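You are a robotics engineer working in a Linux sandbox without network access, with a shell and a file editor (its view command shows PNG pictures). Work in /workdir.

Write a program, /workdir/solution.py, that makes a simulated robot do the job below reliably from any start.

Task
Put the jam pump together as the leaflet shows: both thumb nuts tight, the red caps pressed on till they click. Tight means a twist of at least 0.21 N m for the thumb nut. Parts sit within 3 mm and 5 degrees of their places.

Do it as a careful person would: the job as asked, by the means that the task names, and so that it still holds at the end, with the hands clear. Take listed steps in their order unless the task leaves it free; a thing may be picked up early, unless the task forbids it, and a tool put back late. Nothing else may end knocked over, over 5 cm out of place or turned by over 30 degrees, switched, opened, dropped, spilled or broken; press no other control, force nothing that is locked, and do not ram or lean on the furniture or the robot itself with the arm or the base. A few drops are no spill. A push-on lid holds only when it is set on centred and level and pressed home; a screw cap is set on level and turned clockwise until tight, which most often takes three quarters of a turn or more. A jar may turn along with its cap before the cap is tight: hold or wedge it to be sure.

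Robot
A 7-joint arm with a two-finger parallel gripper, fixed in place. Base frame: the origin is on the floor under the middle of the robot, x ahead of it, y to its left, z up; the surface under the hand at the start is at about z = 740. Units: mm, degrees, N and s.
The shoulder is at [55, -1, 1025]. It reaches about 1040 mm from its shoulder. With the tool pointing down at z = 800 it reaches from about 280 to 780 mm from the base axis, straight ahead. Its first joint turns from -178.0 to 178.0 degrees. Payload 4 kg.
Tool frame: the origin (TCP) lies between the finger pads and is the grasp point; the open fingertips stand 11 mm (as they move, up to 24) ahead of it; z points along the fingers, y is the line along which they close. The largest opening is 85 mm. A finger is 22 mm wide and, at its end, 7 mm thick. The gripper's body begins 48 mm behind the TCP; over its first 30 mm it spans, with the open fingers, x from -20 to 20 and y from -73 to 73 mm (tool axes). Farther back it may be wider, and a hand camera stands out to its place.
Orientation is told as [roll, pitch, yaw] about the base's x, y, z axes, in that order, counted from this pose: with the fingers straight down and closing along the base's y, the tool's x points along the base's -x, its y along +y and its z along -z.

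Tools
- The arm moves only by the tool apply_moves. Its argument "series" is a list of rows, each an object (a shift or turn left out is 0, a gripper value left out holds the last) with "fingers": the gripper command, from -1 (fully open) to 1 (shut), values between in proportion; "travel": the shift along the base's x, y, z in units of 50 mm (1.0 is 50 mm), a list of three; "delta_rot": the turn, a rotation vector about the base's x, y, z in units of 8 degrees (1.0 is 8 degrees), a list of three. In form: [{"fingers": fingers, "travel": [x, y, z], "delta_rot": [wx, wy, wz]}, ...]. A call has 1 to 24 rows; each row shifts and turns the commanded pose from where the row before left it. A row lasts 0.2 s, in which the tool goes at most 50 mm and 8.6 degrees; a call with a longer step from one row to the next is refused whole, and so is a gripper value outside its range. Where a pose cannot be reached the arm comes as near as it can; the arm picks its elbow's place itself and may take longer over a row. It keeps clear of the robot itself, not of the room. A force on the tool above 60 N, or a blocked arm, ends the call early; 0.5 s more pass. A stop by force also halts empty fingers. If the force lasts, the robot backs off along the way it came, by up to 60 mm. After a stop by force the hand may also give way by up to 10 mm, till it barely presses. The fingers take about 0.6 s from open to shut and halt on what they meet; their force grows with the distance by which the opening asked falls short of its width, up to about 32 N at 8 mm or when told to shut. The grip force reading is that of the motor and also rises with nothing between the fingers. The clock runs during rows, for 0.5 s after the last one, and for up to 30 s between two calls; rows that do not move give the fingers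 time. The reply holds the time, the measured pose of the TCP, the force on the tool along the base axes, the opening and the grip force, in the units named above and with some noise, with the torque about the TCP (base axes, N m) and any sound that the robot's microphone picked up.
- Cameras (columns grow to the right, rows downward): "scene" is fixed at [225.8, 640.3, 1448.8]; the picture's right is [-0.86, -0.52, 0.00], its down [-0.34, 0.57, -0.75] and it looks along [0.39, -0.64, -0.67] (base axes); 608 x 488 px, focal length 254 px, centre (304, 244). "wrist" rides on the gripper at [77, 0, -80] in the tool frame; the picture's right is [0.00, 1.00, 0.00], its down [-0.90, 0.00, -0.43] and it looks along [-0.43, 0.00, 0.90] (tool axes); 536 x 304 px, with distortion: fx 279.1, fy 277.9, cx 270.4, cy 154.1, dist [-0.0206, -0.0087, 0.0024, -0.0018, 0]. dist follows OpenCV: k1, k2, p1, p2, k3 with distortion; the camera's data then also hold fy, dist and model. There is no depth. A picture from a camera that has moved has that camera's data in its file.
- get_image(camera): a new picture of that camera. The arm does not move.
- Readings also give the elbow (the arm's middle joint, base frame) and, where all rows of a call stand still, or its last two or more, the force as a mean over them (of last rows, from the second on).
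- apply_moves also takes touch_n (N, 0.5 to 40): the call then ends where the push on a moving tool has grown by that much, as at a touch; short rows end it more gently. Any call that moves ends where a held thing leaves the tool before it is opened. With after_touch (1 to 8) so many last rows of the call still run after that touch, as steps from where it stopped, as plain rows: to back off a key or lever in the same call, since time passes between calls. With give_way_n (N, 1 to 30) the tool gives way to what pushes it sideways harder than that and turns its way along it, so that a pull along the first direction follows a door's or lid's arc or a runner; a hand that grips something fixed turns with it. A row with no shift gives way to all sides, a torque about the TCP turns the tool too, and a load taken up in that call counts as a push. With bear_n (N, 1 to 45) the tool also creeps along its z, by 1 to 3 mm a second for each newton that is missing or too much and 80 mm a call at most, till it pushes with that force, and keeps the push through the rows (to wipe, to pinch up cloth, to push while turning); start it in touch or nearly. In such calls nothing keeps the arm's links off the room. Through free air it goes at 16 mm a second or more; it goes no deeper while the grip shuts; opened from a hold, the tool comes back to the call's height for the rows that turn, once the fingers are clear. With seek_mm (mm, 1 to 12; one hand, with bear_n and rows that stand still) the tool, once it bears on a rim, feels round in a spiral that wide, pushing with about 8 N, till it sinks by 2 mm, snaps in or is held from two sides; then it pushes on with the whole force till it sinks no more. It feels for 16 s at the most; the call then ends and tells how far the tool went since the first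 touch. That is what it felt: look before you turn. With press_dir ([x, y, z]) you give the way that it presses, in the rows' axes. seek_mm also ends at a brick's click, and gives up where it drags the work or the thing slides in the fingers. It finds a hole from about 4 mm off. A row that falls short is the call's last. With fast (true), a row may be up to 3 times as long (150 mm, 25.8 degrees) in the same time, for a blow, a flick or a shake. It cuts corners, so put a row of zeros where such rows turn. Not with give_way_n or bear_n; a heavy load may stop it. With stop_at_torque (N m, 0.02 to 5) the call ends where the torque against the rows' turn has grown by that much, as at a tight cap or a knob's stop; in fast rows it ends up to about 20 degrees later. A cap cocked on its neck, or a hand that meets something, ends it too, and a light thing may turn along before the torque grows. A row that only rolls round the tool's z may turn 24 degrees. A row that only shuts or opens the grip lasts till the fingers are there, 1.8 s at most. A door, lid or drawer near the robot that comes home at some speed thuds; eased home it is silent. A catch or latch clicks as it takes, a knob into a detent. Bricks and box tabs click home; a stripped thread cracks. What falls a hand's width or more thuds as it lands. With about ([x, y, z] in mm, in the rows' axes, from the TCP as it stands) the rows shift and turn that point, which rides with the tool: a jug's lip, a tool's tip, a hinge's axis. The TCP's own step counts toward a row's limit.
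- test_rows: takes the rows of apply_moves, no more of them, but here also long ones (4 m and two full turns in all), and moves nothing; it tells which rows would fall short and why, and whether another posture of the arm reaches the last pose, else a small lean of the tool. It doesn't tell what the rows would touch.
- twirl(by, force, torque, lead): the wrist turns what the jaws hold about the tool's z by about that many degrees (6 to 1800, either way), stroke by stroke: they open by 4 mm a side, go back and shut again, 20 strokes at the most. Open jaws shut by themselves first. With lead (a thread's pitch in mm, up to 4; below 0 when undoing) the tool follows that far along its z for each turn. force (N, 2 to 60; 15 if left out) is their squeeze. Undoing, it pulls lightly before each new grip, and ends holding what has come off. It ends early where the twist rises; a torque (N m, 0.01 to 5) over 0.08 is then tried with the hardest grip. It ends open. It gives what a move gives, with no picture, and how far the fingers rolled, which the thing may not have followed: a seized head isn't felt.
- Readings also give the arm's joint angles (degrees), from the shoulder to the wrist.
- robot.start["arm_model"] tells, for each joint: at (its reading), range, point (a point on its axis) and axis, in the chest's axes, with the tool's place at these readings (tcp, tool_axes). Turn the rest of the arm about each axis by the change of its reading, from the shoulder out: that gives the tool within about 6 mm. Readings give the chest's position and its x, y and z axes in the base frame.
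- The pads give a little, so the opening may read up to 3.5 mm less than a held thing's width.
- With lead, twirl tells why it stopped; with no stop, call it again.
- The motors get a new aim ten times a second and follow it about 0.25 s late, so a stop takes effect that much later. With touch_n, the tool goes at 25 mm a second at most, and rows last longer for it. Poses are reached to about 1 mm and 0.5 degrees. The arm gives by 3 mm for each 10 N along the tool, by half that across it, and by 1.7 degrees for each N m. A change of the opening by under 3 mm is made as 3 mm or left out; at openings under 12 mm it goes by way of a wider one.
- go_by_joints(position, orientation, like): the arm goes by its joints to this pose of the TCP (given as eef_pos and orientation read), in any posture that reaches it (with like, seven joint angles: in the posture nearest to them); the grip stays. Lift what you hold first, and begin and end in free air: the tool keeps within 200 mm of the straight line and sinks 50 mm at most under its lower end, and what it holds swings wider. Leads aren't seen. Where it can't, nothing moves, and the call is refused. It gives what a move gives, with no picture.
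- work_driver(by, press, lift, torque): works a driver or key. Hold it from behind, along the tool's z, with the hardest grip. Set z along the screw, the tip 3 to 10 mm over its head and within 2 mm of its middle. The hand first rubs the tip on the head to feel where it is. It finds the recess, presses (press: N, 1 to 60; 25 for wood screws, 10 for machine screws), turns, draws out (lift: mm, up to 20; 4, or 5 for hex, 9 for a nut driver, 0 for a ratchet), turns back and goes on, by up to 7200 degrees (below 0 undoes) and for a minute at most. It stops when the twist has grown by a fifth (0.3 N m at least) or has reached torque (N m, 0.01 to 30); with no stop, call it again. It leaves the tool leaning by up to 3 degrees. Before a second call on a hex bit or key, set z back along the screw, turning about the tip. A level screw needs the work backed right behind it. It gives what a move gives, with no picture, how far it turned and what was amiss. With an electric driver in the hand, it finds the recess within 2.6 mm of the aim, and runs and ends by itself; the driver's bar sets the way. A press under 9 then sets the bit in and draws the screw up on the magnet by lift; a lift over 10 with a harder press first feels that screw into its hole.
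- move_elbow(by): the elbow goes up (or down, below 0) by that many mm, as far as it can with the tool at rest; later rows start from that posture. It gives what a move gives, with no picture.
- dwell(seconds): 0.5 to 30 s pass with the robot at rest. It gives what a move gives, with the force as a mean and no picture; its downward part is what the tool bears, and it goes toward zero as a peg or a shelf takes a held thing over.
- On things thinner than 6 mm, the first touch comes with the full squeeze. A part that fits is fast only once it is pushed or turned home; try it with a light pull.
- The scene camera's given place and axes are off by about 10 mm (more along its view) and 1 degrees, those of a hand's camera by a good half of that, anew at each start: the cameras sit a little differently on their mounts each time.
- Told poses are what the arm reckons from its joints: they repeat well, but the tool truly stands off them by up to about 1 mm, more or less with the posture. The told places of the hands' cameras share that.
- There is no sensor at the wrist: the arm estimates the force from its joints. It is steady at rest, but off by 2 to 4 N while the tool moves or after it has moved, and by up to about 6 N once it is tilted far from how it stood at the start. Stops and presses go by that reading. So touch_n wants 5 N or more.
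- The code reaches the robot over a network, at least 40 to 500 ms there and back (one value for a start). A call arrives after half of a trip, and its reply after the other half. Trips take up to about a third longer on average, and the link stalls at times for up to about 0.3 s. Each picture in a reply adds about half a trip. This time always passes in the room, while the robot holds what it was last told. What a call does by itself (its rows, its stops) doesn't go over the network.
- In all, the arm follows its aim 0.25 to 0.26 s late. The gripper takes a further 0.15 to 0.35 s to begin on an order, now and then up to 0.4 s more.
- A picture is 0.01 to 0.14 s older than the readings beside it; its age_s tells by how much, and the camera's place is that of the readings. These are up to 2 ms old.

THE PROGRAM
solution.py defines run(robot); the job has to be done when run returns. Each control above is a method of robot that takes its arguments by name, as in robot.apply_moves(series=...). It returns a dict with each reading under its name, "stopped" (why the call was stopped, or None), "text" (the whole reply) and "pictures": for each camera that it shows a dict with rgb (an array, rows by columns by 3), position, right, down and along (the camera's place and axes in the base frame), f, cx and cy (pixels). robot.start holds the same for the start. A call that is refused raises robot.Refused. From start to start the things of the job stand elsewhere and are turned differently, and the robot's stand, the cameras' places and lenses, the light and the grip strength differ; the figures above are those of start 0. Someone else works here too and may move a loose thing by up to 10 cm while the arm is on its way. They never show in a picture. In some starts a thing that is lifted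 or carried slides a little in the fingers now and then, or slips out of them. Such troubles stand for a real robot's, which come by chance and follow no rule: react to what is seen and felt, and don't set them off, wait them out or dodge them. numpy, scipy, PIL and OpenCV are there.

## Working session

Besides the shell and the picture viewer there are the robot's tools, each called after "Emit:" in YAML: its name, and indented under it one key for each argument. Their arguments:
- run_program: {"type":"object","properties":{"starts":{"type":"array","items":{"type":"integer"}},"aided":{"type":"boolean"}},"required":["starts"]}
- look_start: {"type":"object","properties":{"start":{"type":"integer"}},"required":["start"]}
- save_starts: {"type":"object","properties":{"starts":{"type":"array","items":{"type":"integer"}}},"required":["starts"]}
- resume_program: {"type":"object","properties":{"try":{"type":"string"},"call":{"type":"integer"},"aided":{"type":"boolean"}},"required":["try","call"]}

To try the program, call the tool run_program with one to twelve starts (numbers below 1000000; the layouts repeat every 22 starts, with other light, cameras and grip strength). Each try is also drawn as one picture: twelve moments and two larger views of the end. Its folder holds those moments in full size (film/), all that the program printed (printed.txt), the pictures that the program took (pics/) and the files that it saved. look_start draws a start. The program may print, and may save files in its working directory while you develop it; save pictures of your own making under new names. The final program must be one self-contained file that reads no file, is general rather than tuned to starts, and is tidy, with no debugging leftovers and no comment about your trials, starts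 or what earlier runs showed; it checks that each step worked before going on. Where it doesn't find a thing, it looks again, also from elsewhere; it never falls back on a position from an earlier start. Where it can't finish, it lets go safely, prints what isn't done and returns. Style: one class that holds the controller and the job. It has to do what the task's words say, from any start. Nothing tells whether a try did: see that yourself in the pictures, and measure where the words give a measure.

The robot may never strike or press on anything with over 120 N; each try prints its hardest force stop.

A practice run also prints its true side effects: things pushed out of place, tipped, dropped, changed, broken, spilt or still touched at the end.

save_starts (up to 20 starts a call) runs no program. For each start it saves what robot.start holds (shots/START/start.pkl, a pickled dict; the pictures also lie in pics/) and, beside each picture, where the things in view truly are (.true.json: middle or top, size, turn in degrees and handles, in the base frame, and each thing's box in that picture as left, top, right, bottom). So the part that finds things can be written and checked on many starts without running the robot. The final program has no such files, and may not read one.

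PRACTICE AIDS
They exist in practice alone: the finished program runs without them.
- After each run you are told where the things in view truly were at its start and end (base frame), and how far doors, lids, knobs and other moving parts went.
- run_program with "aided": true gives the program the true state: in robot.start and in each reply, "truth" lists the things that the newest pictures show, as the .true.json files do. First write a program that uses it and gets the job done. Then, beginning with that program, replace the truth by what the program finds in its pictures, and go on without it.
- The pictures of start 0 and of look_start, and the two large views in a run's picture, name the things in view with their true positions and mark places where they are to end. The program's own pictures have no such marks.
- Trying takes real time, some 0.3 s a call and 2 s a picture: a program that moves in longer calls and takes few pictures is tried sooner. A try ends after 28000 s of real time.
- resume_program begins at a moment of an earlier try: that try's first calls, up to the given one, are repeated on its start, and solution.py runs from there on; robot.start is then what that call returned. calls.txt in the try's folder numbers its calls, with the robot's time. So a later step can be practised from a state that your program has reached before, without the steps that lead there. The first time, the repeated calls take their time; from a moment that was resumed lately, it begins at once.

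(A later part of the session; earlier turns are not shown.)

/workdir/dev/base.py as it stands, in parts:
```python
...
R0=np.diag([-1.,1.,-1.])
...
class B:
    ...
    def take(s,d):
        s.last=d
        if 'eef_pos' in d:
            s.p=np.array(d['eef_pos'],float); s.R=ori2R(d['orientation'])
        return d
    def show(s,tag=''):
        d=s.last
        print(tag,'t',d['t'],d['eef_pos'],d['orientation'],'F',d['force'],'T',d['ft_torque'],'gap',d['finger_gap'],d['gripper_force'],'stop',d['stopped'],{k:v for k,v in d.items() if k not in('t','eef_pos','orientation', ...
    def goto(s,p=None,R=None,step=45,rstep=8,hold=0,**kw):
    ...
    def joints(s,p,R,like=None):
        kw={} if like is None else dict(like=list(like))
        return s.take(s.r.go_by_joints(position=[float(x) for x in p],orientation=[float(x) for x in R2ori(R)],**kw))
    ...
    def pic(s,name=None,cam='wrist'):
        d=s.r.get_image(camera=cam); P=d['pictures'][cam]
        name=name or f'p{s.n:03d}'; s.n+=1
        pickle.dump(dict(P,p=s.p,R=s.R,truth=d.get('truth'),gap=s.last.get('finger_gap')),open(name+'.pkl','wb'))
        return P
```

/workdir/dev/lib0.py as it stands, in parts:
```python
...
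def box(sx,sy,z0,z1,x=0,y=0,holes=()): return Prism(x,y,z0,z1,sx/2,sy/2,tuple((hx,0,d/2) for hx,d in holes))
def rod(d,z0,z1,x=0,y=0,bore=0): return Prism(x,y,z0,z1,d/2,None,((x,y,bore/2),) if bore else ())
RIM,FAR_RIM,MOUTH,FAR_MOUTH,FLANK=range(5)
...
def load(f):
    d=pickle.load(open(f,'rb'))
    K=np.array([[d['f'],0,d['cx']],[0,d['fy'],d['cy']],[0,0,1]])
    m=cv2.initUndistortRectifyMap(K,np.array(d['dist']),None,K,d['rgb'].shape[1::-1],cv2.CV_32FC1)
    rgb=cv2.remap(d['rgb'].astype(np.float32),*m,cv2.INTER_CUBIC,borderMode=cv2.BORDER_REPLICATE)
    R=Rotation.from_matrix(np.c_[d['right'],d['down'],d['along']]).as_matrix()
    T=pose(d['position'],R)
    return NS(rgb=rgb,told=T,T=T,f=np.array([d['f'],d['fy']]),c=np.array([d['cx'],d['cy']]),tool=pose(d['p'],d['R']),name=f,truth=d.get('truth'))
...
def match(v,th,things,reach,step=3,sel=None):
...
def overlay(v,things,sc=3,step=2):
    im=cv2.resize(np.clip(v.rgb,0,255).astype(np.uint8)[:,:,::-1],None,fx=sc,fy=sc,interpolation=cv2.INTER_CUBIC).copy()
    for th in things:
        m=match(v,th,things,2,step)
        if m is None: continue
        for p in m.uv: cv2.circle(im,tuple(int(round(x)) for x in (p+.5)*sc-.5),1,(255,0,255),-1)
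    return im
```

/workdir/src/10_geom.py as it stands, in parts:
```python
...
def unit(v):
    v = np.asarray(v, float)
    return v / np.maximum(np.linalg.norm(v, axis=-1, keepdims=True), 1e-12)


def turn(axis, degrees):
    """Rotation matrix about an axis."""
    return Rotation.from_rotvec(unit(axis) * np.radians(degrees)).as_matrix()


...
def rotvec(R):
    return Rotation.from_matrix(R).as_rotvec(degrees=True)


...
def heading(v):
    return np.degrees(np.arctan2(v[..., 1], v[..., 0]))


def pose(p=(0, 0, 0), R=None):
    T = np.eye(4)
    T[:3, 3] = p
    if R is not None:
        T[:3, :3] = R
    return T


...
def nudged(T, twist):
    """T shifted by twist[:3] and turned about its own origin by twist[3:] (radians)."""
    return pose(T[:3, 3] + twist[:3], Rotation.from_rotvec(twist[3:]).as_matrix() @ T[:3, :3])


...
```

View /workdir/dev/v.png

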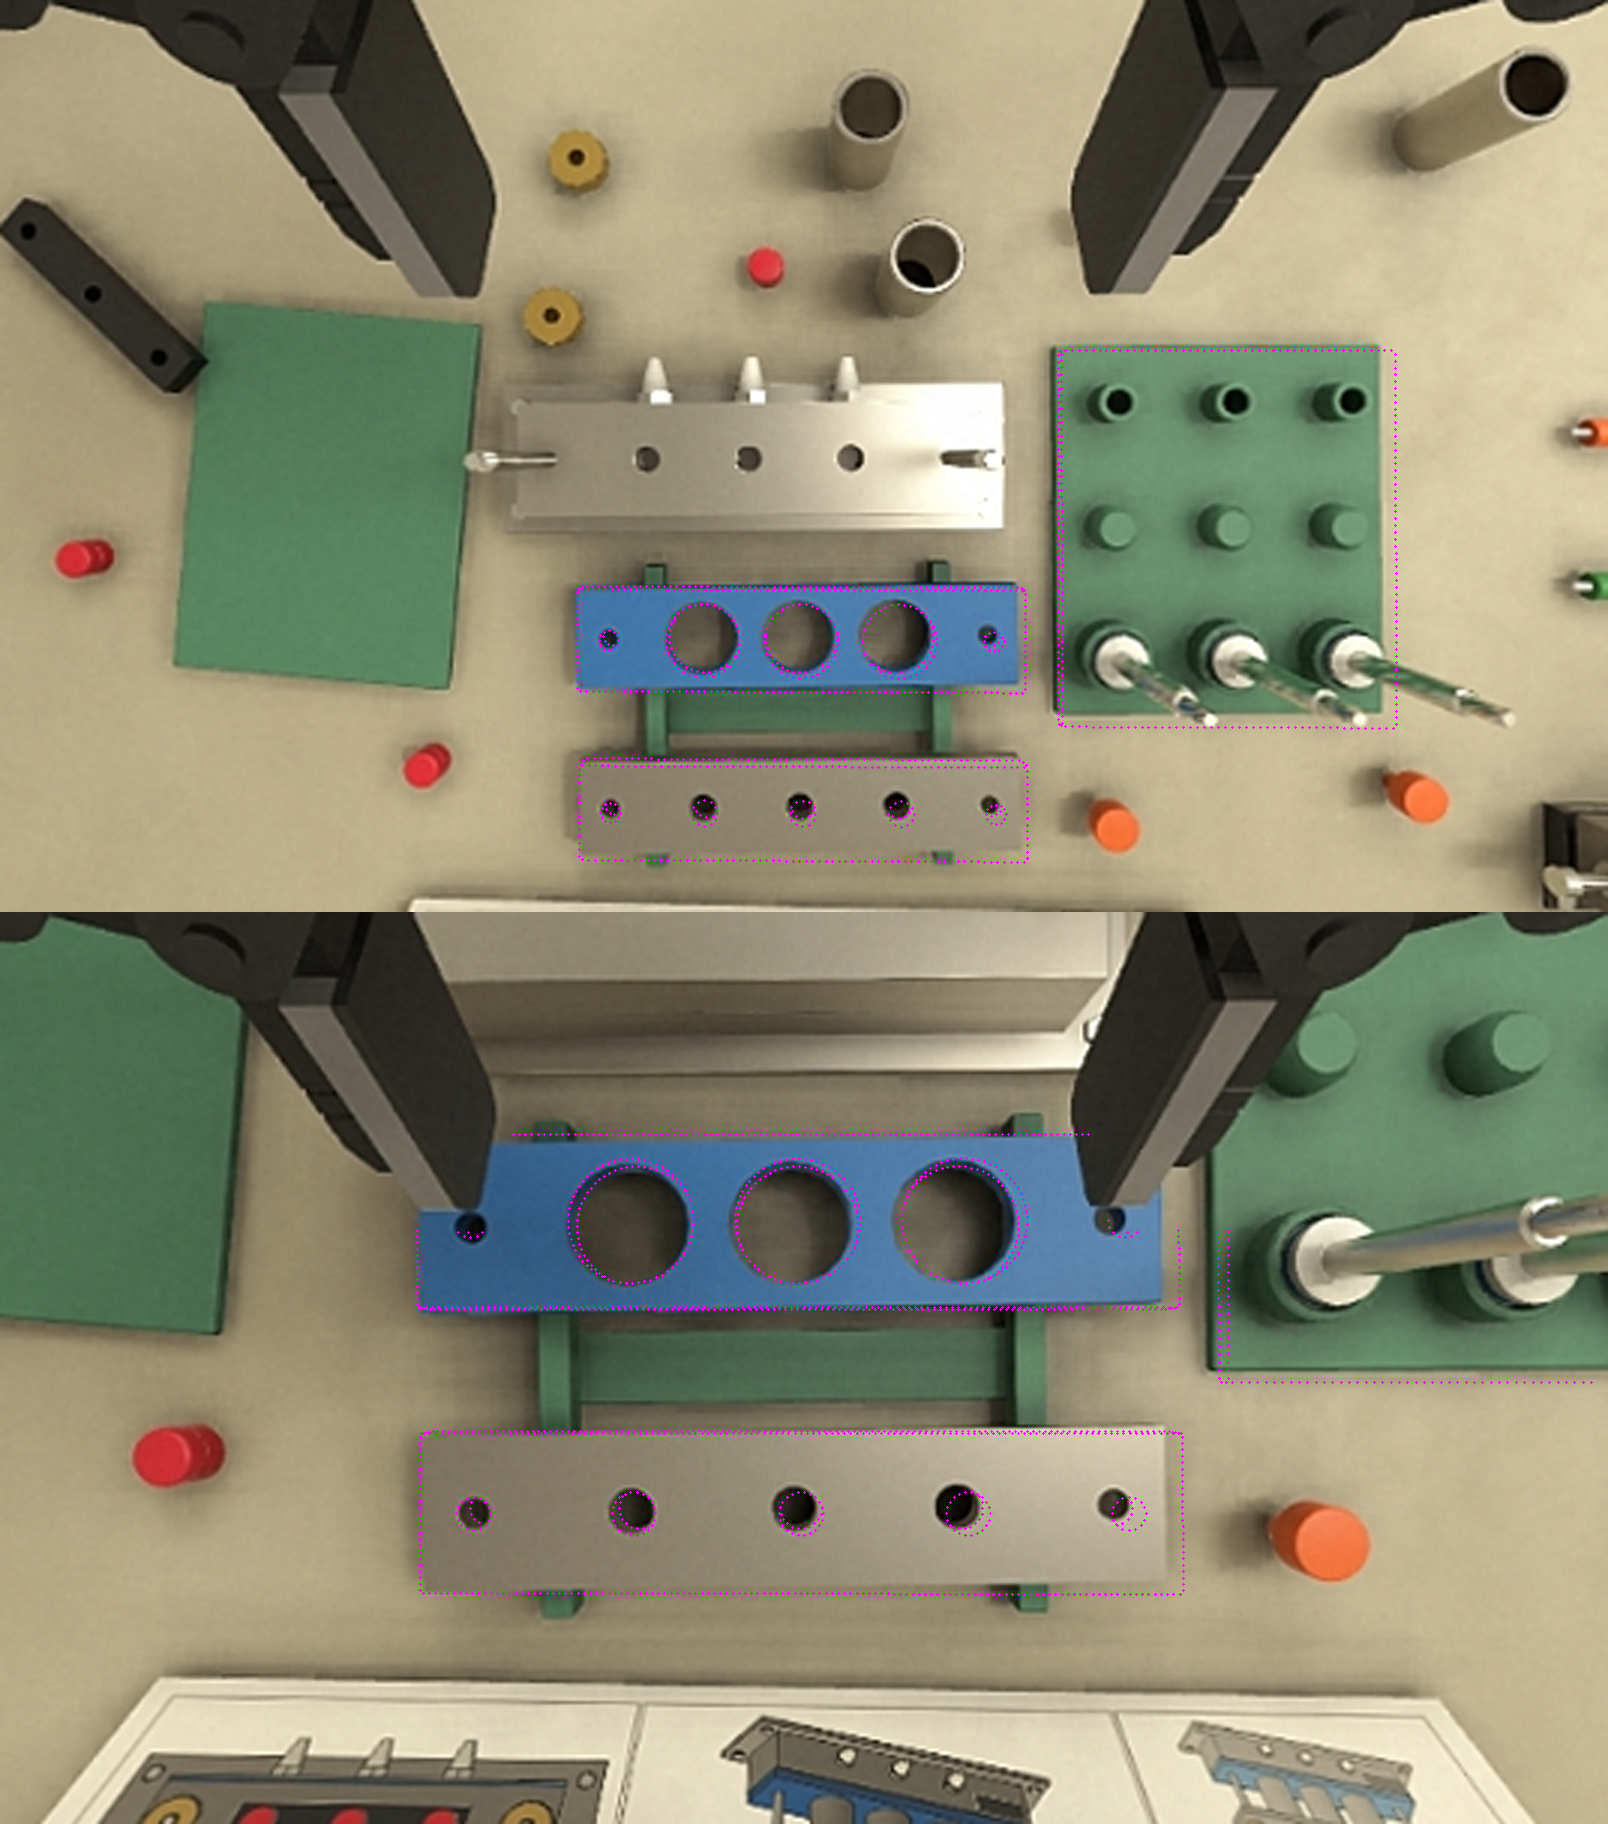

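```bash
cd /workdir && cat >> dev/lib0.py <<'E'
def ba(V,things,free,reaches,mount=None,intr=False,dims=False,perview=0,verbose=True):
    # unknowns: mount 6, intr 3, per thing 6, dims, per view 6
    for it,reach in enumerate(reaches):
        rows=[];keys={}
        M=[(vi,v,ti,th,match(v,th,things,reach,sel=th.sel)) for vi,v in enumerate(V) for ti,th in enumerate(free)]
        M=[m for m in M if m[4] is not None]
        n0=9+6*len(free); n1=n0+6*len(V)
        if dims and it==len(reaches)-1:
            for vi,v,ti,th,m in M:
                m.k=[]
                for e in m.E:
                    p=th.shape[int(e[10])]; kind=int(e[9])
                    if kind in(2,3):
                        h=min(p.holes,key=lambda h:abs(np.hypot(e[0]-h[0],e[1]-h[1])-h[2])); ks=[((th.name,int(e[10]),'holeD',h[2]*2),unit([e[0]-h[0],e[1]-h[1],0])/2)]
                        if h[0] and p.hy: ks.append(((th.name,int(e[10]),'holeX',abs(h[0])),X*np.sign(h[0])))
                    elif p.hy is None: ks=[((th.name,int(e[10]),'D' if kind==4 else 'Drim',p.hx*2),unit([e[0]-p.x,e[1]-p.y,0])/2)]
                    elif abs(abs(e[0]-p.x)-p.hx)<1e-6: ks=[((th.name,int(e[10]),'sx',p.hx*2),X*np.sign(e[0]-p.x)/2)]
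                    else: ks=[((th.name,int(e[10]),'sy',p.hy*2),Y*np.sign(e[1]-p.y)/2)]
                    if kind<4: ks.append(((th.name,int(e[10]),'z',float(round(e[2],2))),Z))
                    if p.x or p.y: ks+=[((th.name,int(e[10]),'x',p.x),X),((th.name,int(e[10]),'y',p.y),Y)]
                    for k,_ in ks: keys.setdefault(k,n1+len(keys))
                    m.k.append(ks)
        N=n1+len(keys); H=np.zeros((N,N)); b=np.zeros(N); res=[]
        for vi,v,ti,th,m in M:
            J=np.zeros((len(m.P),N))
            gc=m.g@v.T[:3,:3]; Jc=-np.c_[gc,np.cross(m.q,gc)]
            J[:,:6]=Jc; J[:,n0+6*vi:n0+6*vi+6]=Jc
            J[:,6]=((m.uv-v.c)*m.n).sum(1)/279; J[:,7:9]=m.n
            J[:,9+6*ti:15+6*ti]=np.c_[m.g,np.cross(m.P-th.T[:3,3],m.g)]
            if keys:
                for i,ks in enumerate(m.k):
                    for k,d in ks: J[i,keys[k]]=m.g[i]@th.T[:3,:3]@d
            w=m.w/(1+(m.off/(.3*reach))**2)
            H+=J.T@(J*w[:,None]); b+=J.T@(w*m.off); res.append(m.off[m.w>.5])
        pr=np.ones(N)*1e-3
        if mount is None: pr[:6]=1e16
        if not intr: pr[6:9]=1e16
        for ti,th in enumerate(free):
            pr[12+6*ti:14+6*ti]=1e16
            if getattr(th,'fixz',0): pr[11+6*ti]=1e16
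            if getattr(th,'round',0): pr[14+6*ti]=1e16
        pr[n1:]=.3
        for vi,v in enumerate(V):
            if not hasattr(v,'d'): v.d=np.zeros(6)
            s=slice(n0+6*vi,n0+6*vi+6); pr[s]=np.r_[[1/.3**2]*3,[1/np.radians(perview)**2]*3] if perview else 1e16
            if perview: b[s]-=pr[s]*v.d
        x=np.linalg.solve(H+np.diag(pr),b)
        if keys:
            cur=None
            for k,i in sorted(keys.items()):
                if k[:2]!=cur: cur=k[:2]; print('\n',cur,end=' ')
                print(f'{k[2]} {k[3]:g}->{k[3]+x[i]:.2f}',end='; ')
            print(); print([ (th.name,x[9+6*ti:12+6*ti]) for ti,th in enumerate(free)]); break
        if mount is not None: mount[:]=mount@nudged(np.eye(4),x[:6])
        for vi,v in enumerate(V):
            v.d+=x[n0+6*vi:n0+6*vi+6]
            if mount is not None: v.T=v.told@mount@nudged(np.eye(4),v.d)
            v.f=v.f*(1+x[6]/279); v.c=v.c+x[7:9]
        for ti,th in enumerate(free): th.T=nudged(th.T,x[9+6*ti:15+6*ti])
    if verbose:
        if mount is not None: print('mount',mount[:3,3],rotvec(mount[:3,:3]),V[0].f,V[0].c)
        print('mad',np.median(np.abs(np.concatenate(res))).round(3),[(th.name,th.T[:3,3],heading(th.T[:3,0]).round(2)) for th in free])
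def TH(name,shape,p,yaw,col=None,sel=None,**k): return NS(name=name,shape=shape,T=pose(p,turn(Z,yaw)),col=None if col is None else np.array(col,float),sel=sel,**k)
three=(-50,0,50)
E
cat > dev/cal0.py <<'E'
exec(open('/workdir/dev/lib0.py').read())
V=[load(f) for f in sorted(glob.glob('/workdir/runs/005_start5/p0*.pkl'))]
seat=TH('seat',[box(228,52,-5,5,holes=[(x,37.5) for x in three]+[(x,10) for x in(-98,98)])],[668,-76,759],-90,[-1,0,1])
clamp=TH('clamp',[box(228,48,-5,5,holes=[(x,13.5) for x in three]+[(x,10) for x in(-98,98)])],[756,-75,759],-90,sel=lambda E:E[:,9]==MOUTH)
peg=TH('peg',[box(176,200,0,6)],[617,150,740],-90,[-1,1,0])
things=[seat,clamp,peg]
mount=np.eye(4)
ba(V,things,[seat,peg],[10,10,8,6,4,3],mount)
ba(V,things,things,[3,2,2,2,2,2],mount)
ba(V,things,things,[2,2,2,2,2,2],mount,intr=True)
ba(V,things,things,[2,2,2,2,2,2],mount,intr=True,perview=.001)
ba(V,things,things,[2,2,2,2,2,2],mount,intr=True,perview=.1,dims=True)
for v in V[:17]: print(v.T[:3,:3]@v.d[:3],np.degrees(v.T[:3,:3]@v.d[3:]))
pickle.dump((V,mount),open('/workdir/dev/cal5.pkl','wb'))
E
time python3 dev/cal0.py
```

```text
mount [-0.99  1.6  -5.77] [ 0.2  -0.12  0.34] [279.1 277.9] [270.4 154.1]
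mad 0.279 [('seat', array([667.08, -76.47, 758.61]), np.float64(-89.58)), ('peg', array([613.95, 150.08, 738.1 ]), np.float64(-89.99))]
mount [-0.84  1.88 -5.48] [ 0.25 -0.15  0.37] [279.1 277.9] [270.4 154.1]
mad 0.264 [('seat', array([666.99, -76.48, 758.59]), np.float64(-89.6)), ('clamp', array([754.91, -75.86, 758.67]), np.float64(-89.62)), ('peg', array([614.19, 150.27, 738.51]), np.float64(-90.09))]
mount [-0.71  1.83 -6.08] [ 0.24 -0.17  0.36] [279.74 278.54] [270.39 154.09]
mad 0.246 [('seat', array([666.98, -76.49, 758.56]), np.float64(-89.6)), ('clamp', array([754.9 , -75.85, 758.62]), np.float64(-89.62)), ('peg', array([614.17, 150.61, 738.36]), np.float64(-90.07))]
mount [-1.02  1.56 -6.24] [ 0.22 -0.17  0.38] [279.71 278.5 ] [270.09 154.05]
mad 0.176 [('seat', array([667.17, -76.65, 758.07]), np.float64(-89.61)), ('clamp', array([755.25, -76.04, 758.09]), np.float64(-89.66)), ('peg', array([614.31, 150.63, 738.23]), np.float64(-90.06))]

 ('clamp', 0) holeD 10->9.14; holeD 13.5->13.49; holeX 50->49.97; holeX 98->97.91; z 5->5.00; 
 ('peg', 0) sx 176->175.11; sy 200->199.63; z 0->0.30; z 6->5.70; 
 ('seat', 0) holeD 10->9.45; holeD 37.5->37.45; holeX 50->49.91; holeX 98->97.91; sx 228->227.66; sy 52->51.64; z -5->-4.75; z 5->4.75; 
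[('seat', array([-0.28,  0.17,  0.61])), ('clamp', array([-0.46,  0.19,  0.39])), ('peg', array([-0.24, -0.63,  0.69]))]
mount [-1.17  1.25 -6.08] [ 0.17 -0.17  0.39] [279.57 278.36] [269.91 154.06]
mad 0.167 [('seat', array([667.26, -76.63, 757.85]), np.float64(-89.59)), ('clamp', array([755.38, -75.99, 757.85]), np.float64(-89.62)), ('peg', array([614.41, 150.6 , 738.22]), np.float64(-90.09))]
[-0.07 -0.1   0.27] [ 0.06  0.02 -0.08]
[-0.07  0.05 -0.05] [-0.02  0.03 -0.02]
[-0.02 -0.03  0.03] [-0.06 -0.02  0.01]
[-0.01 -0.06 -0.07] [-0.05 -0.02 -0.03]
[ 0.04 -0.08 -0.11] [-0.03  0.02 -0.04]
[-0.04 -0.33  0.06] [-0.07 -0.04 -0.02]
[ 0.2  -0.08 -0.01] [-0.02 -0.04  0.04]
[-0.08  0.03 -0.27] [-0.08 -0.03 -0.02]
[ 0.14 -0.02 -0.12] [ 0.03 -0.04  0.02]
[ 0.   -0.11 -0.29] [ 0.01 -0.    0.1 ]
[-0.09  0.15  0.05] [0.08 0.01 0.02]
[ 0.04 -0.28 -0.26] [-0.    0.03  0.  ]
[-0.06 -0.11 -0.08] [-0.05  0.03 -0.03]
[ 0.1  -0.1  -0.24] [-0.07 -0.03  0.05]
[ 0.1   0.01 -0.14] [-0.03 -0.04  0.06]
[-0.04  0.42  0.43] [ 0.1  -0.04 -0.06]
[ 0.11 -0.11  0.31] [ 0.1  -0.04 -0.05]
real	0m3.913s
user	0m7.162s
sys	0m0.214s
```

```bash
cd /workdir && cat > dev/tri.py <<'E'
exec(open('/workdir/dev/lib0.py').read())
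V,mount=pickle.load(open('/workdir/dev/cal5.pkl','rb'))
order1=[0,2,4,5,7,8,10,11,13,14,15,16]; order2=list(range(17,29))
def ray(x,y,order=order1):
    c,r=int(x//643),int(y//365); v=V[order[r*3+c]]
    u=np.array([535-((x-c*643+.5)/1.2-.5),303-((y-r*365+.5)/1.2-.5)])
    K=np.array([[279.1,0,270.4],[0,277.9,154.1],[0,0,1]])
    n=cv2.undistortPoints(u.reshape(1,1,2),K,np.array([-0.0206,-0.0087,0.0024,-0.0018,0])).ravel()
    return v.T[:3,3],v.T[:3,:3]@unit([*n,1])
def tri(*pts,order=order1):
    A=np.zeros((3,3));b=np.zeros(3)
    for p in pts:
        o,d=ray(*p,order); M=np.eye(3)-np.outer(d,d); A+=M;b+=M@o
    return np.linalg.solve(A,b)
def atz(p,z,order=order1):
    o,d=ray(*p,order); return o+d*(z-o[2])/d[2]
if __name__=='__main__':
  print('mid hole',tri((299,183),(963,205),(1628,189),(926,552),(1576,568),(975,897)))
  print('stud top R',tri((192,184),(968,319),(1793,166),(701,555),(1421,478),(311,749),(1068,762)))
  print('block corners',[atz(p,786) for p in[(776,517),(776,595),(1087,595),(278,708),(377,708)]])
  print('flange',[atz(p,746) for p in[(1423,631),(1731,631),(256,1062),(365,1062)]])
  print('nozzle tip',tri((301,143),(910,212),(1601,246),(265,587),(930,488),(365,913),(1014,944)))
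  print('bolt',tri((1437,620),(1749,302),(935,357)))
  print('socket',tri((1227,515),(959,1177),(1463,1225),(1832,558)),'peg',tri((1224,595),(959,1256),(1526,1266),(1868,618)))
  print('rail',[atz(p,754) for p in[(1014,132),(1025,270),(1196,268),(1155,131),(218,1375),(231,1375),(405,1375),(419,1375)]],[atz(p,744) for p in[(300,1263),(300,1290)]])
  print('mat',[atz(p,746) for p in[(86,122),(192,130),(180,274),(75,263)]])
  print('leaflet',[atz(p,742) for p in[(68,1399),(573,1408)]])
  print('piston top/shoulder/headtop/cup',tri((313,113),(956,89),order=order2),tri((312,145),(957,135),order=order2),tri((314,229),(958,245),order=order2))
E
python3 dev/tri.py
```

```text
mid hole [ 574.36 -100.2   784.93]
stud top R [ 573.7  -197.4   879.45]
block corners [array([ 547.56, -213.49,  786.  ]), array([ 606.56, -213.87,  786.  ]), array([607.81,  19.66, 786.  ]), array([ 547.91, -215.21,  786.  ]), array([ 602.33, -215.64,  786.  ])]
flange [array([ 613.22, -233.83,  746.  ]), array([614.59,  34.36, 746.  ]), array([612.53,  34.49, 746.  ]), array([534.27,  34.79, 746.  ])]
nozzle tip [ 523.6 -100.2  762.9]
bolt [ 563.06 -238.13  703.41]
socket [544.56 151.17 758.7 ] peg [612.67 149.17 757.9 ]
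rail [array([632.29,  -3.11, 754.  ]), array([ 631.16, -153.68,  754.  ]), array([ 791.37, -154.34,  754.  ]), array([790.36,  -2.72, 754.  ]), array([ 790.64, -155.25,  754.  ]), array([ 790.64, -144.79,  754.  ]), array([791.33,  -5.71, 754.  ]), array([791.45,   5.5 , 754.  ])] [array([700.59, -89.42, 744.  ]), array([722.98, -89.56, 744.  ])]
mat [array([ 489.39, -393.94,  746.  ]), array([ 501.75, -246.36,  746.  ]), array([ 698.1 , -264.52,  746.  ]), array([ 683.98, -411.56,  746.  ])]
leaflet [array([ 815.94, -288.49,  742.  ]), array([825.83, 140.74, 742.  ])]
piston top/shoulder/headtop/cup [682.51 150.86 858.27] [682.4  151.24 835.96] [677.07 146.34 769.31]
```

```bash
cd /workdir && cat > dev/cal1.py <<'E'
exec(open('/workdir/dev/lib0.py').read())
V,mount=pickle.load(open('/workdir/dev/cal5.pkl','rb'))
seat=TH('seat',[box(228,52,-5,5,holes=[(x,37.5) for x in three]+[(x,9.5) for x in(-98,98)])],[667,-76.5,758.3],-89.6,[-1,0,1])
clamp=TH('clamp',[box(228,48,-5,5,holes=[(x,13.5) for x in three]+[(x,9.5) for x in(-98,98)])],[755,-75.8,758.3],-89.6,sel=lambda E:E[:,9]==MOUTH)
peg=TH('peg',[box(176,200,0,6)]+[rod(21,6,20,x,-68,13) for x in(-60,0,60)]+[rod(25,6,20,x,-2) for x in(-60,0,60)]+[rod(38,6,21,x,66,30) for x in(-60,0,60)],[614.2,150,739.3],-90,[-1,1,0],fixz=1)
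pump=TH('pump',[box(268,80,0,6),box(232,56,6,46,holes=[(x,13) for x in three]),rod(8,46,140,98),rod(8,46,140,-98)],[574.3,-100,739.3],-90,fixz=1)
mat=TH('mat',[box(148,196,0,6)],[593.5,-330,739.3],-95,[-1,1,0],fixz=1)
pis=[TH('piston',[rod(27,0,24),rod(12,24,90),rod(8,90,113)],[680,y,745.3],0,fixz=1,round=1) for y in(90,150,210)]
cyl=[TH('cyl',[rod(36,0,70,bore=28)],[x,y,739.3],0,fixz=1,round=1) for x,y in((411,-41),(481,-15),(403,266))]
val=[TH('valve',[rod(11,0,16),rod(23,16,28)],[x,y,739.3],0,[1,0,-1],fixz=1,round=1) for x,y in((449,86),(767,87),(753,245))]
nut=[TH('nut',[rod(18,0,8,bore=8.5),rod(30,8,20,bore=8.5)],[x,y,739.3],0,fixz=1,round=1) for x,y in((417,-191),(500,-204))]
cap=[TH('cap',[rod(19,0,17)],[x,y,739.3],0,[1,-1,0],fixz=1,round=1) for x,y in((628,-459),(473,-92),(740,-275))]
yoke=TH('yoke',[box(128,24,-6,6,holes=[(x,9.5) for x in three])],[486,-448,748.5],-133)
yoke.T[:3,:3]=yoke.T[:3,:3]@turn(Y,2.8)
things=[seat,clamp,peg,pump,mat,yoke]+pis+cyl+val+nut+cap
ba(V,things,things[2:],[6,5,4,3,3,3],dims=True)
cv2.imwrite('/workdir/dev/v.png',np.vstack([np.hstack([overlay(V[i],things,2,3)[::-1,::-1] for i in r]) for r in((4,11),(18,25),(8,10))]))
E
python3 dev/cal1.py
```

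```text
 ('cap', 0) D 19->18.37; Drim 19->18.42; z 0->0.80; z 17->15.93; 
 ('cyl', 0) D 36->35.58; Drim 36->35.09; holeD 28->28.28; z 0->-0.40; z 70->69.55; 
 ('mat', 0) sx 148->149.25; sy 196->199.20; z 0->2.23; z 6->4.66; 
 ('nut', 0) Drim 18->16.72; holeD 8.5->9.26; z 0->-0.63; z 8->5.94; 
 ('nut', 1) D 30->29.57; Drim 30->29.03; holeD 8.5->8.27; z 8->7.22; z 20->19.75; 
 ('peg', 0) sx 176->176.63; sy 200->199.98; z 0->2.36; z 6->4.50; 
 ('peg', 1) D 21->20.94; Drim 21->20.69; holeD 13->12.00; x -60->-60.55; y -68->-68.02; z 6->5.84; z 20->22.58; 
 ('peg', 2) D 21->20.88; Drim 21->20.60; holeD 13->11.90; x 0->-0.33; y -68->-68.10; z 6->5.90; z 20->22.80; 
 ('peg', 3) D 21->20.42; Drim 21->20.71; holeD 13->12.13; x 60->60.27; y -68->-68.13; z 6->5.75; z 20->23.22; 
 ('peg', 4) D 25->24.92; Drim 25->24.95; x -60->-60.97; y -2->-1.84; z 6->6.00; z 20->18.94; 
 ('peg', 5) D 25->25.00; Drim 25->24.79; x 0->-0.36; y -2->-2.14; z 6->6.00; z 20->20.39; 
 ('peg', 6) D 25->24.96; Drim 25->24.66; x 60->59.44; y -2->-2.53; z 6->5.79; z 20->20.39; 
 ('peg', 7) D 38->38.05; Drim 38->37.37; holeD 30->29.70; x -60->-60.06; y 66->66.20; z 6->5.99; z 21->21.22; 
 ('peg', 8) D 38->38.06; Drim 38->38.33; holeD 30->29.81; x 0->0.25; y 66->66.05; z 6->6.07; z 21->21.57; 
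 ('peg', 9) D 38->37.60; Drim 38->38.09; holeD 30->29.88; x 60->60.34; y 66->66.01; z 6->6.12; z 21->21.52; 
 ('piston', 0) D 27->26.53; Drim 27->26.59; z 0->0.60; z 24->21.33; 
 ('piston', 1) D 12->11.74; Drim 12->11.42; z 24->22.04; z 90->90.51; 
 ('piston', 2) D 8->7.62; Drim 8->6.92; z 90->89.53; z 113->112.82; 
 ('pump', 0) sx 268->269.01; sy 80->79.19; z 0->0.77; z 6->4.94; 
 ('pump', 1) holeD 13->12.55; holeX 50->50.06; sx 232->229.94; sy 56->55.85; z 6->5.77; z 46->45.60; 
 ('pump', 2) D 8->7.67; Drim 8->7.84; x 98->98.21; y 0->0.03; z 46->46.12; z 140->140.04; 
 ('pump', 3) D 8->7.63; Drim 8->7.76; x -98->-98.03; y 0->0.16; z 46->45.93; z 140->140.32; 
 ('valve', 0) D 11->10.67; Drim 11->10.03; z 0->1.85; 
 ('valve', 1) D 23->22.62; Drim 23->22.89; z 16->15.97; z 28->27.29; 
 ('yoke', 0) holeD 9.5->9.15; holeX 50->50.13; sx 128->128.22; sy 24->24.07; z -6->-5.85; z 6->5.85; 
[('peg', array([-0.09,  0.36,  0.  ])), ('pump', array([-0.03,  0.02, -0.  ])), ('mat', array([ 0.92, -0.19,  0.  ])), ('yoke', array([-0.02,  0.  ,  0.07])), ('piston', array([ 0.03,  0.03, -0.  ])), ('piston', array([0.09, 0.12, 0.  ])), ('piston', array([0.11, 0.27, 0.  ])), ('cyl', array([-0.  ,  0.08,  0.  ])), ('cyl', array([-0.04,  0.07, -0.  ])), ('cyl', array([-0.05,  0.11,  0.  ])), ('valve', array([-0.06,  0.1 , -0.  ])), ('valve', array([ 0.13,  0.09, -0.  ])), ('valve', array([0.12, 0.24, 0.  ])), ('nut', array([-0.05, -0.01, -0.  ])), ('nut', array([-0.01,  0.03, -0.  ])), ('cap', array([-0.05,  0.08,  0.  ])), ('cap', array([-0.08,  0.06,  0.  ])), ('cap', array([ 0.08, -0.15, -0.  ]))]
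mad 0.547 [('peg', array([614.3 , 150.04, 739.3 ]), np.float64(-90.01)), ('pump', array([ 574.16, -100.43,  739.3 ]), np.float64(-90.0)), ('mat', array([ 592.51, -331.33,  739.3 ]), np.float64(-95.32)), ('yoke', array([ 485.65, -448.78,  748.47]), np.float64(-133.16)), ('piston', array([680.22,  89.92, 745.3 ]), np.float64(-0.0)), ('piston', array([680.2 , 150.05, 745.3 ]), np.float64(-0.0)), ('piston', array([680.34, 209.89, 745.3 ]), np.float64(-0.0)), ('cyl', array([410.53, -41.51, 739.3 ]), np.float64(-0.0)), ('cyl', array([480.25, -15.57, 739.3 ]), np.float64(-0.0)), ('cyl', array([401.63, 265.11, 739.3 ]), np.float64(0.0)), ('valve', array([448.19,  85.65, 739.3 ]), np.float64(-0.0)), ('valve', array([766.53,  86.8 , 739.3 ]), np.float64(-0.0)), ('valve', array([752.11, 244.53, 739.3 ]), np.float64(-0.0)), ('nut', array([ 415.76, -191.09,  739.3 ]), np.float64(0.0)), ('nut', array([ 498.46, -204.64,  739.3 ]), np.float64(0.0)), ('cap', array([ 626.97, -459.68,  739.3 ]), np.float64(0.0)), ('cap', array([472.15, -92.44, 739.3 ]), np.float64(0.0)), ('cap', array([ 739.03, -275.51,  739.3 ]), np.float64(0.0))]
```

View /workdir/dev/v.png

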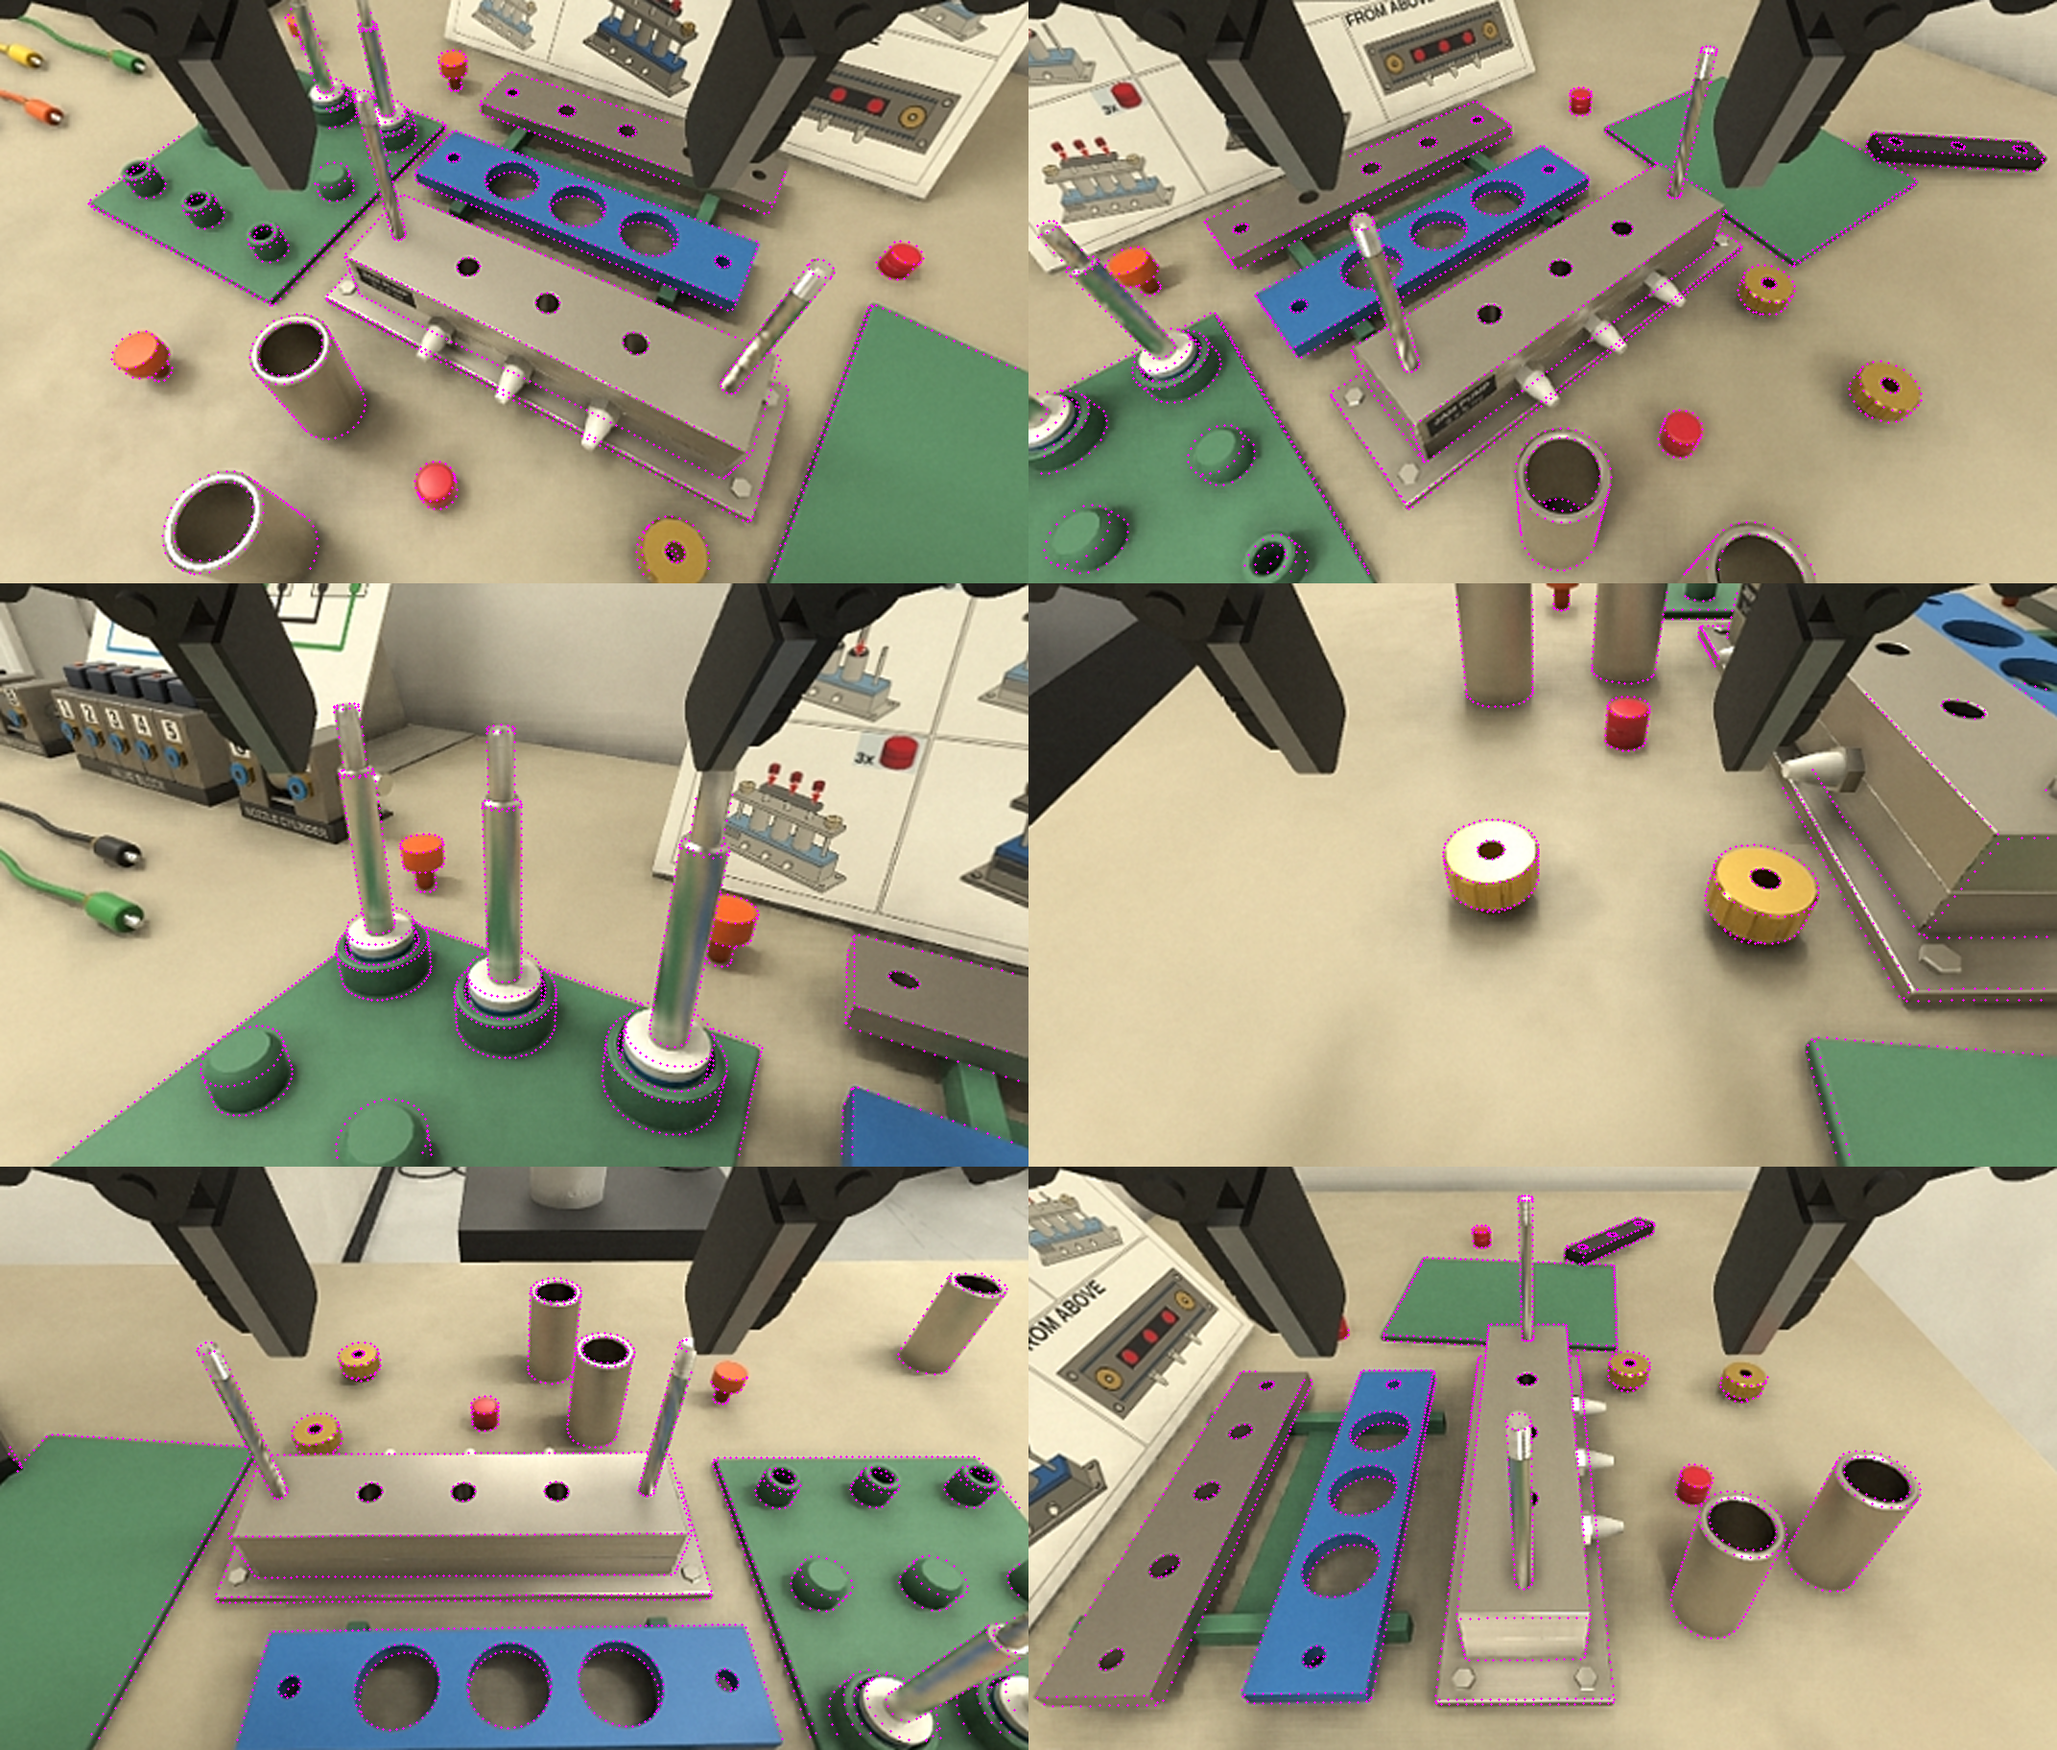

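```bash
cd /workdir && cat > dev/e3.py <<'E'
def toolR(yaw,tilt=0):
    return Rot.from_euler('z',yaw,degrees=True).as_matrix()@Rot.from_euler('y',-tilt,degrees=True).as_matrix()@R0
def run(robot):
    b=B(robot); t0=time.time()
    sc=robot.start['pictures']['scene']; a=sc['along']; h=np.degrees(np.arctan2(a[1],a[0]))
    b.joints([500,0,1000],toolR(180,0),[0,20,0,80,0,80,0]); b.show('joints')
    for i in range(3): b.take(robot.dwell(seconds=.5)); b.show('dwell')
    for i in range(3): b.goto([500,0,1000],toolR(180)); b.show('fix')
    for i in range(2): b.take(robot.apply_moves(series=[{}])); b.show('still')
    for i in range(4): b.take(robot.apply_moves(series=[dict(travel=[.004,0,0])])); b.show('+.2')
    for i in range(4): b.take(robot.apply_moves(series=[dict(travel=[-.004,0,0])])); b.show('-.2')
    print('real',time.time()-t0)
    ah=np.r_[a[:2]/np.linalg.norm(a[:2]),0]
    p=sc['position']+ah*230-[0,0,170]
    for y,g in((h,-1),(h+90,-1),(h+180,-1),(h+180,1),(h,.3)):
        b.g=g; b.goto(p,toolR(y),hold=4); b.pic(cam='scene'); b.pic()
    b.goto([400,-330,900],toolR(180))
    for g in(-1,-.2,.3,1):
        b.g=g; b.goto([400,-330,775],toolR(180),hold=5); b.show('above')
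        b.goto([400,-330,745],toolR(180),step=1.5,touch_n=6); b.show('touch')
        b.take(robot.dwell(seconds=.5)); b.show('dwell')
        b.goto([400,-330,780])
    print('real',time.time()-t0)
E
cat dev/base.py dev/e3.py > solution.py
```

```text
(no output)
```

Emit:
run_program:
  starts: [5]

```text
start 5: the program did not end by itself; ended at 42348 s after 8013 calls; force stops 0; side effects: none; picture: runs/006_start5/film.png
truly, at the start (base frame, mm): seat plate middle [668.0, -76.0, 759.0], turned -90.0 degrees; clamp plate middle [756.0, -75.0, 759.0], turned -90.0 degrees; yoke bar middle [486.0, -448.0, 749.0], turned -133.0 degrees; check valve middle [449.0, 86.0, 754.0], turned 161.0 degrees; cylinder middle [411.0, -41.0, 775.0], turned -68.0 degrees; piston middle [681.0, 210.0, 802.0], turned -90.0 degrees; check valve middle [767.0, 87.0, 754.0], turned 123.0 degrees; cylinder middle [403.0, 266.0, 775.0], turned 94.0 degrees; piston middle [681.0, 150.0, 802.0], turned -90.0 degrees; check valve middle [753.0, 245.0, 754.0], turned 116.0 degrees; cylinder middle [481.0, -15.0, 775.0], turned 176.0 degrees; piston middle [681.0, 90.0, 802.0], turned -90.0 degrees; rod cap middle [628.0, -459.0, 748.0], turned 63.0 degrees; rod cap middle [740.0, -275.0, 748.0], turned 111.0 degrees; rod cap middle [473.0, -92.0, 748.0], turned -65.0 degrees; thumb nut middle [417.0, -191.0, 750.0], turned -10.0 degrees
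truly, at the end (base frame, mm): seat plate middle [668.0, -76.0, 759.0], turned -90.0 degrees; clamp plate middle [756.0, -75.0, 759.0], turned -90.0 degrees; yoke bar middle [486.0, -448.0, 749.0], turned -133.0 degrees; cylinder middle [422.0, -36.0, 758.0], turned -81.0 degrees; piston middle [681.0, 210.0, 802.0], turned -90.0 degrees; check valve middle [767.0, 87.0, 754.0], turned 123.0 degrees; piston middle [681.0, 150.0, 802.0], turned -90.0 degrees; cylinder middle [481.0, -15.0, 775.0], turned 176.0 degrees; piston middle [681.0, 90.0, 802.0], turned -90.0 degrees; rod cap middle [628.0, -459.0, 748.0], turned 63.0 degrees; rod cap middle [740.0, -275.0, 748.0], turned 111.0 degrees; rod cap middle [473.0, -92.0, 748.0], turned -65.0 degrees; thumb nut middle [417.0, -191.0, 750.0], turned -10.0 degrees; thumb nut middle [500.0, -204.0, 750.0], turned -19.0 degrees; parts board middle [594.0, -331.0, 743.0], turned -95.0 degrees; peg board middle [615.0, 150.0, 752.0], turned -90.0 degrees
 999.8] [0.2, 0.0, -180.0] F [-0.6, -1.3, 0.3] T [0.11, -0.2, 0.02] gap 85.2 0.0 stop None {'joint angles': [-6.4, 20.7, -9.1, 90.0, 3.6, 69.5, -3.3], "joints allow a turn about the tool's z of": [230.0, -230.0]}
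-.2 t 20.6 [500.2, 0.8, 999.8] [0.2, 0.1, -180.0] F [-0.5, -1.4, 0.3] T [0.11, -0.2, 0.02] gap 85.2 0.0 stop None {'joint angles': [-6.4, 20.7, -9.1, 90.0, 3.6, 69.5, -3.3], "joints allow a turn about the tool's z of": [230.0, -230.0]}
-.2 t 21.4 [500.3, 0.8, 999.8] [0.2, 0.0, -180.0] F [-0.6, -1.3, 0.4] T [0.1, -0.2, 0.02] gap 85.2 0.1 stop None {'joint angles': [-6.4, 20.7, -9.1, 90.0, 3.6, 69.5, -3.3], "joints allow a turn about the tool's z of": [230.0, -230.0]}
-.2 t 22.3 [500.1, -0.3, 999.5] [0.2, 0.0, -180.0] F [-0.6, -1.2, 0.2] T [0.18, -0.15, 0.01] gap 85.2 0.0 stop None {'joint angles': [-6.5, 20.7, -9.0, 90.1, 3.6, 69.5, -3.2], "joints allow a turn about the tool's z of": [230.0, -230.0]}
real 13.524980545043945
above t 101.5 [444.9, -233.6, 1017.6] [-6.4, -5.3, 28.4] F [-0.1, -0.1, 1.5] T [0.17, -0.02, 0.21] gap 85.2 0.1 stop None {'joint angles': [-68.4, 72.8, -124.6, 93.4, 75.4, 117.1, 175.2], 'out of reach, approached as far as the arm can': 'row 1 (row 1: joint 6, 7 at its end (1 is at the shoulder); short by 13.0 mm and 8.0 degrees)', "joints allow a turn about the tool's z of": [360.0, 0.0]}
touch t 382.6 [349.5, -83.5, 786.9] [-2.1, 33.0, 111.4] F [-0.1, 1.4, -0.8] T [-0.04, 0.03, 0.01] gap 85.2 0.1 stop stopped in row 20: the force on the tool changed by as much as was asked; the commanded pose now lies on the row's line, as far along as the tool got {'joint angles': [-28.4, 84.9, -88.3, 146.1, 87.2, 117.8, 174.2], "joints allow a turn about the tool's z of": [0.0, 0.0], 'stopped in row 20': "the force on the tool changed by as much as was asked; the commanded pose now lies on the row's line, as far along as the tool got"}
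dwell t 383.7 [349.6, -83.5, 787.2] [-2.0, 33.0, 111.5] F [0.2, 1.4, -0.8] T [-0.01, 0.05, -0.01] gap 85.2 0.0 stop None {'mean force': [0.04, 1.43, -0.77], 'joint angles': [-28.3, 84.8, -88.3, 146.0, 87.1, 117.8, 174.2]}
above t 385.9 [349.8, -83.7, 792.6] [-3.6, 32.9, 110.9] F [-2.7, 1.2, 13.8] T [0.67, -0.49, 0.15] gap 51.7 1.0 stop None {'joint angles': [-28.5, 84.0, -89.3, 147.0, 86.8, 117.6, 173.4], 'out of reach, approached as far as the arm can': 'row 1 (row 1: joint 4, 6, 7 at its end (1 is at the shoulder); short by 25.0 mm and 7.0 degrees)', "joints allow a turn about the tool's z of": [0.0, 0.0]}
```

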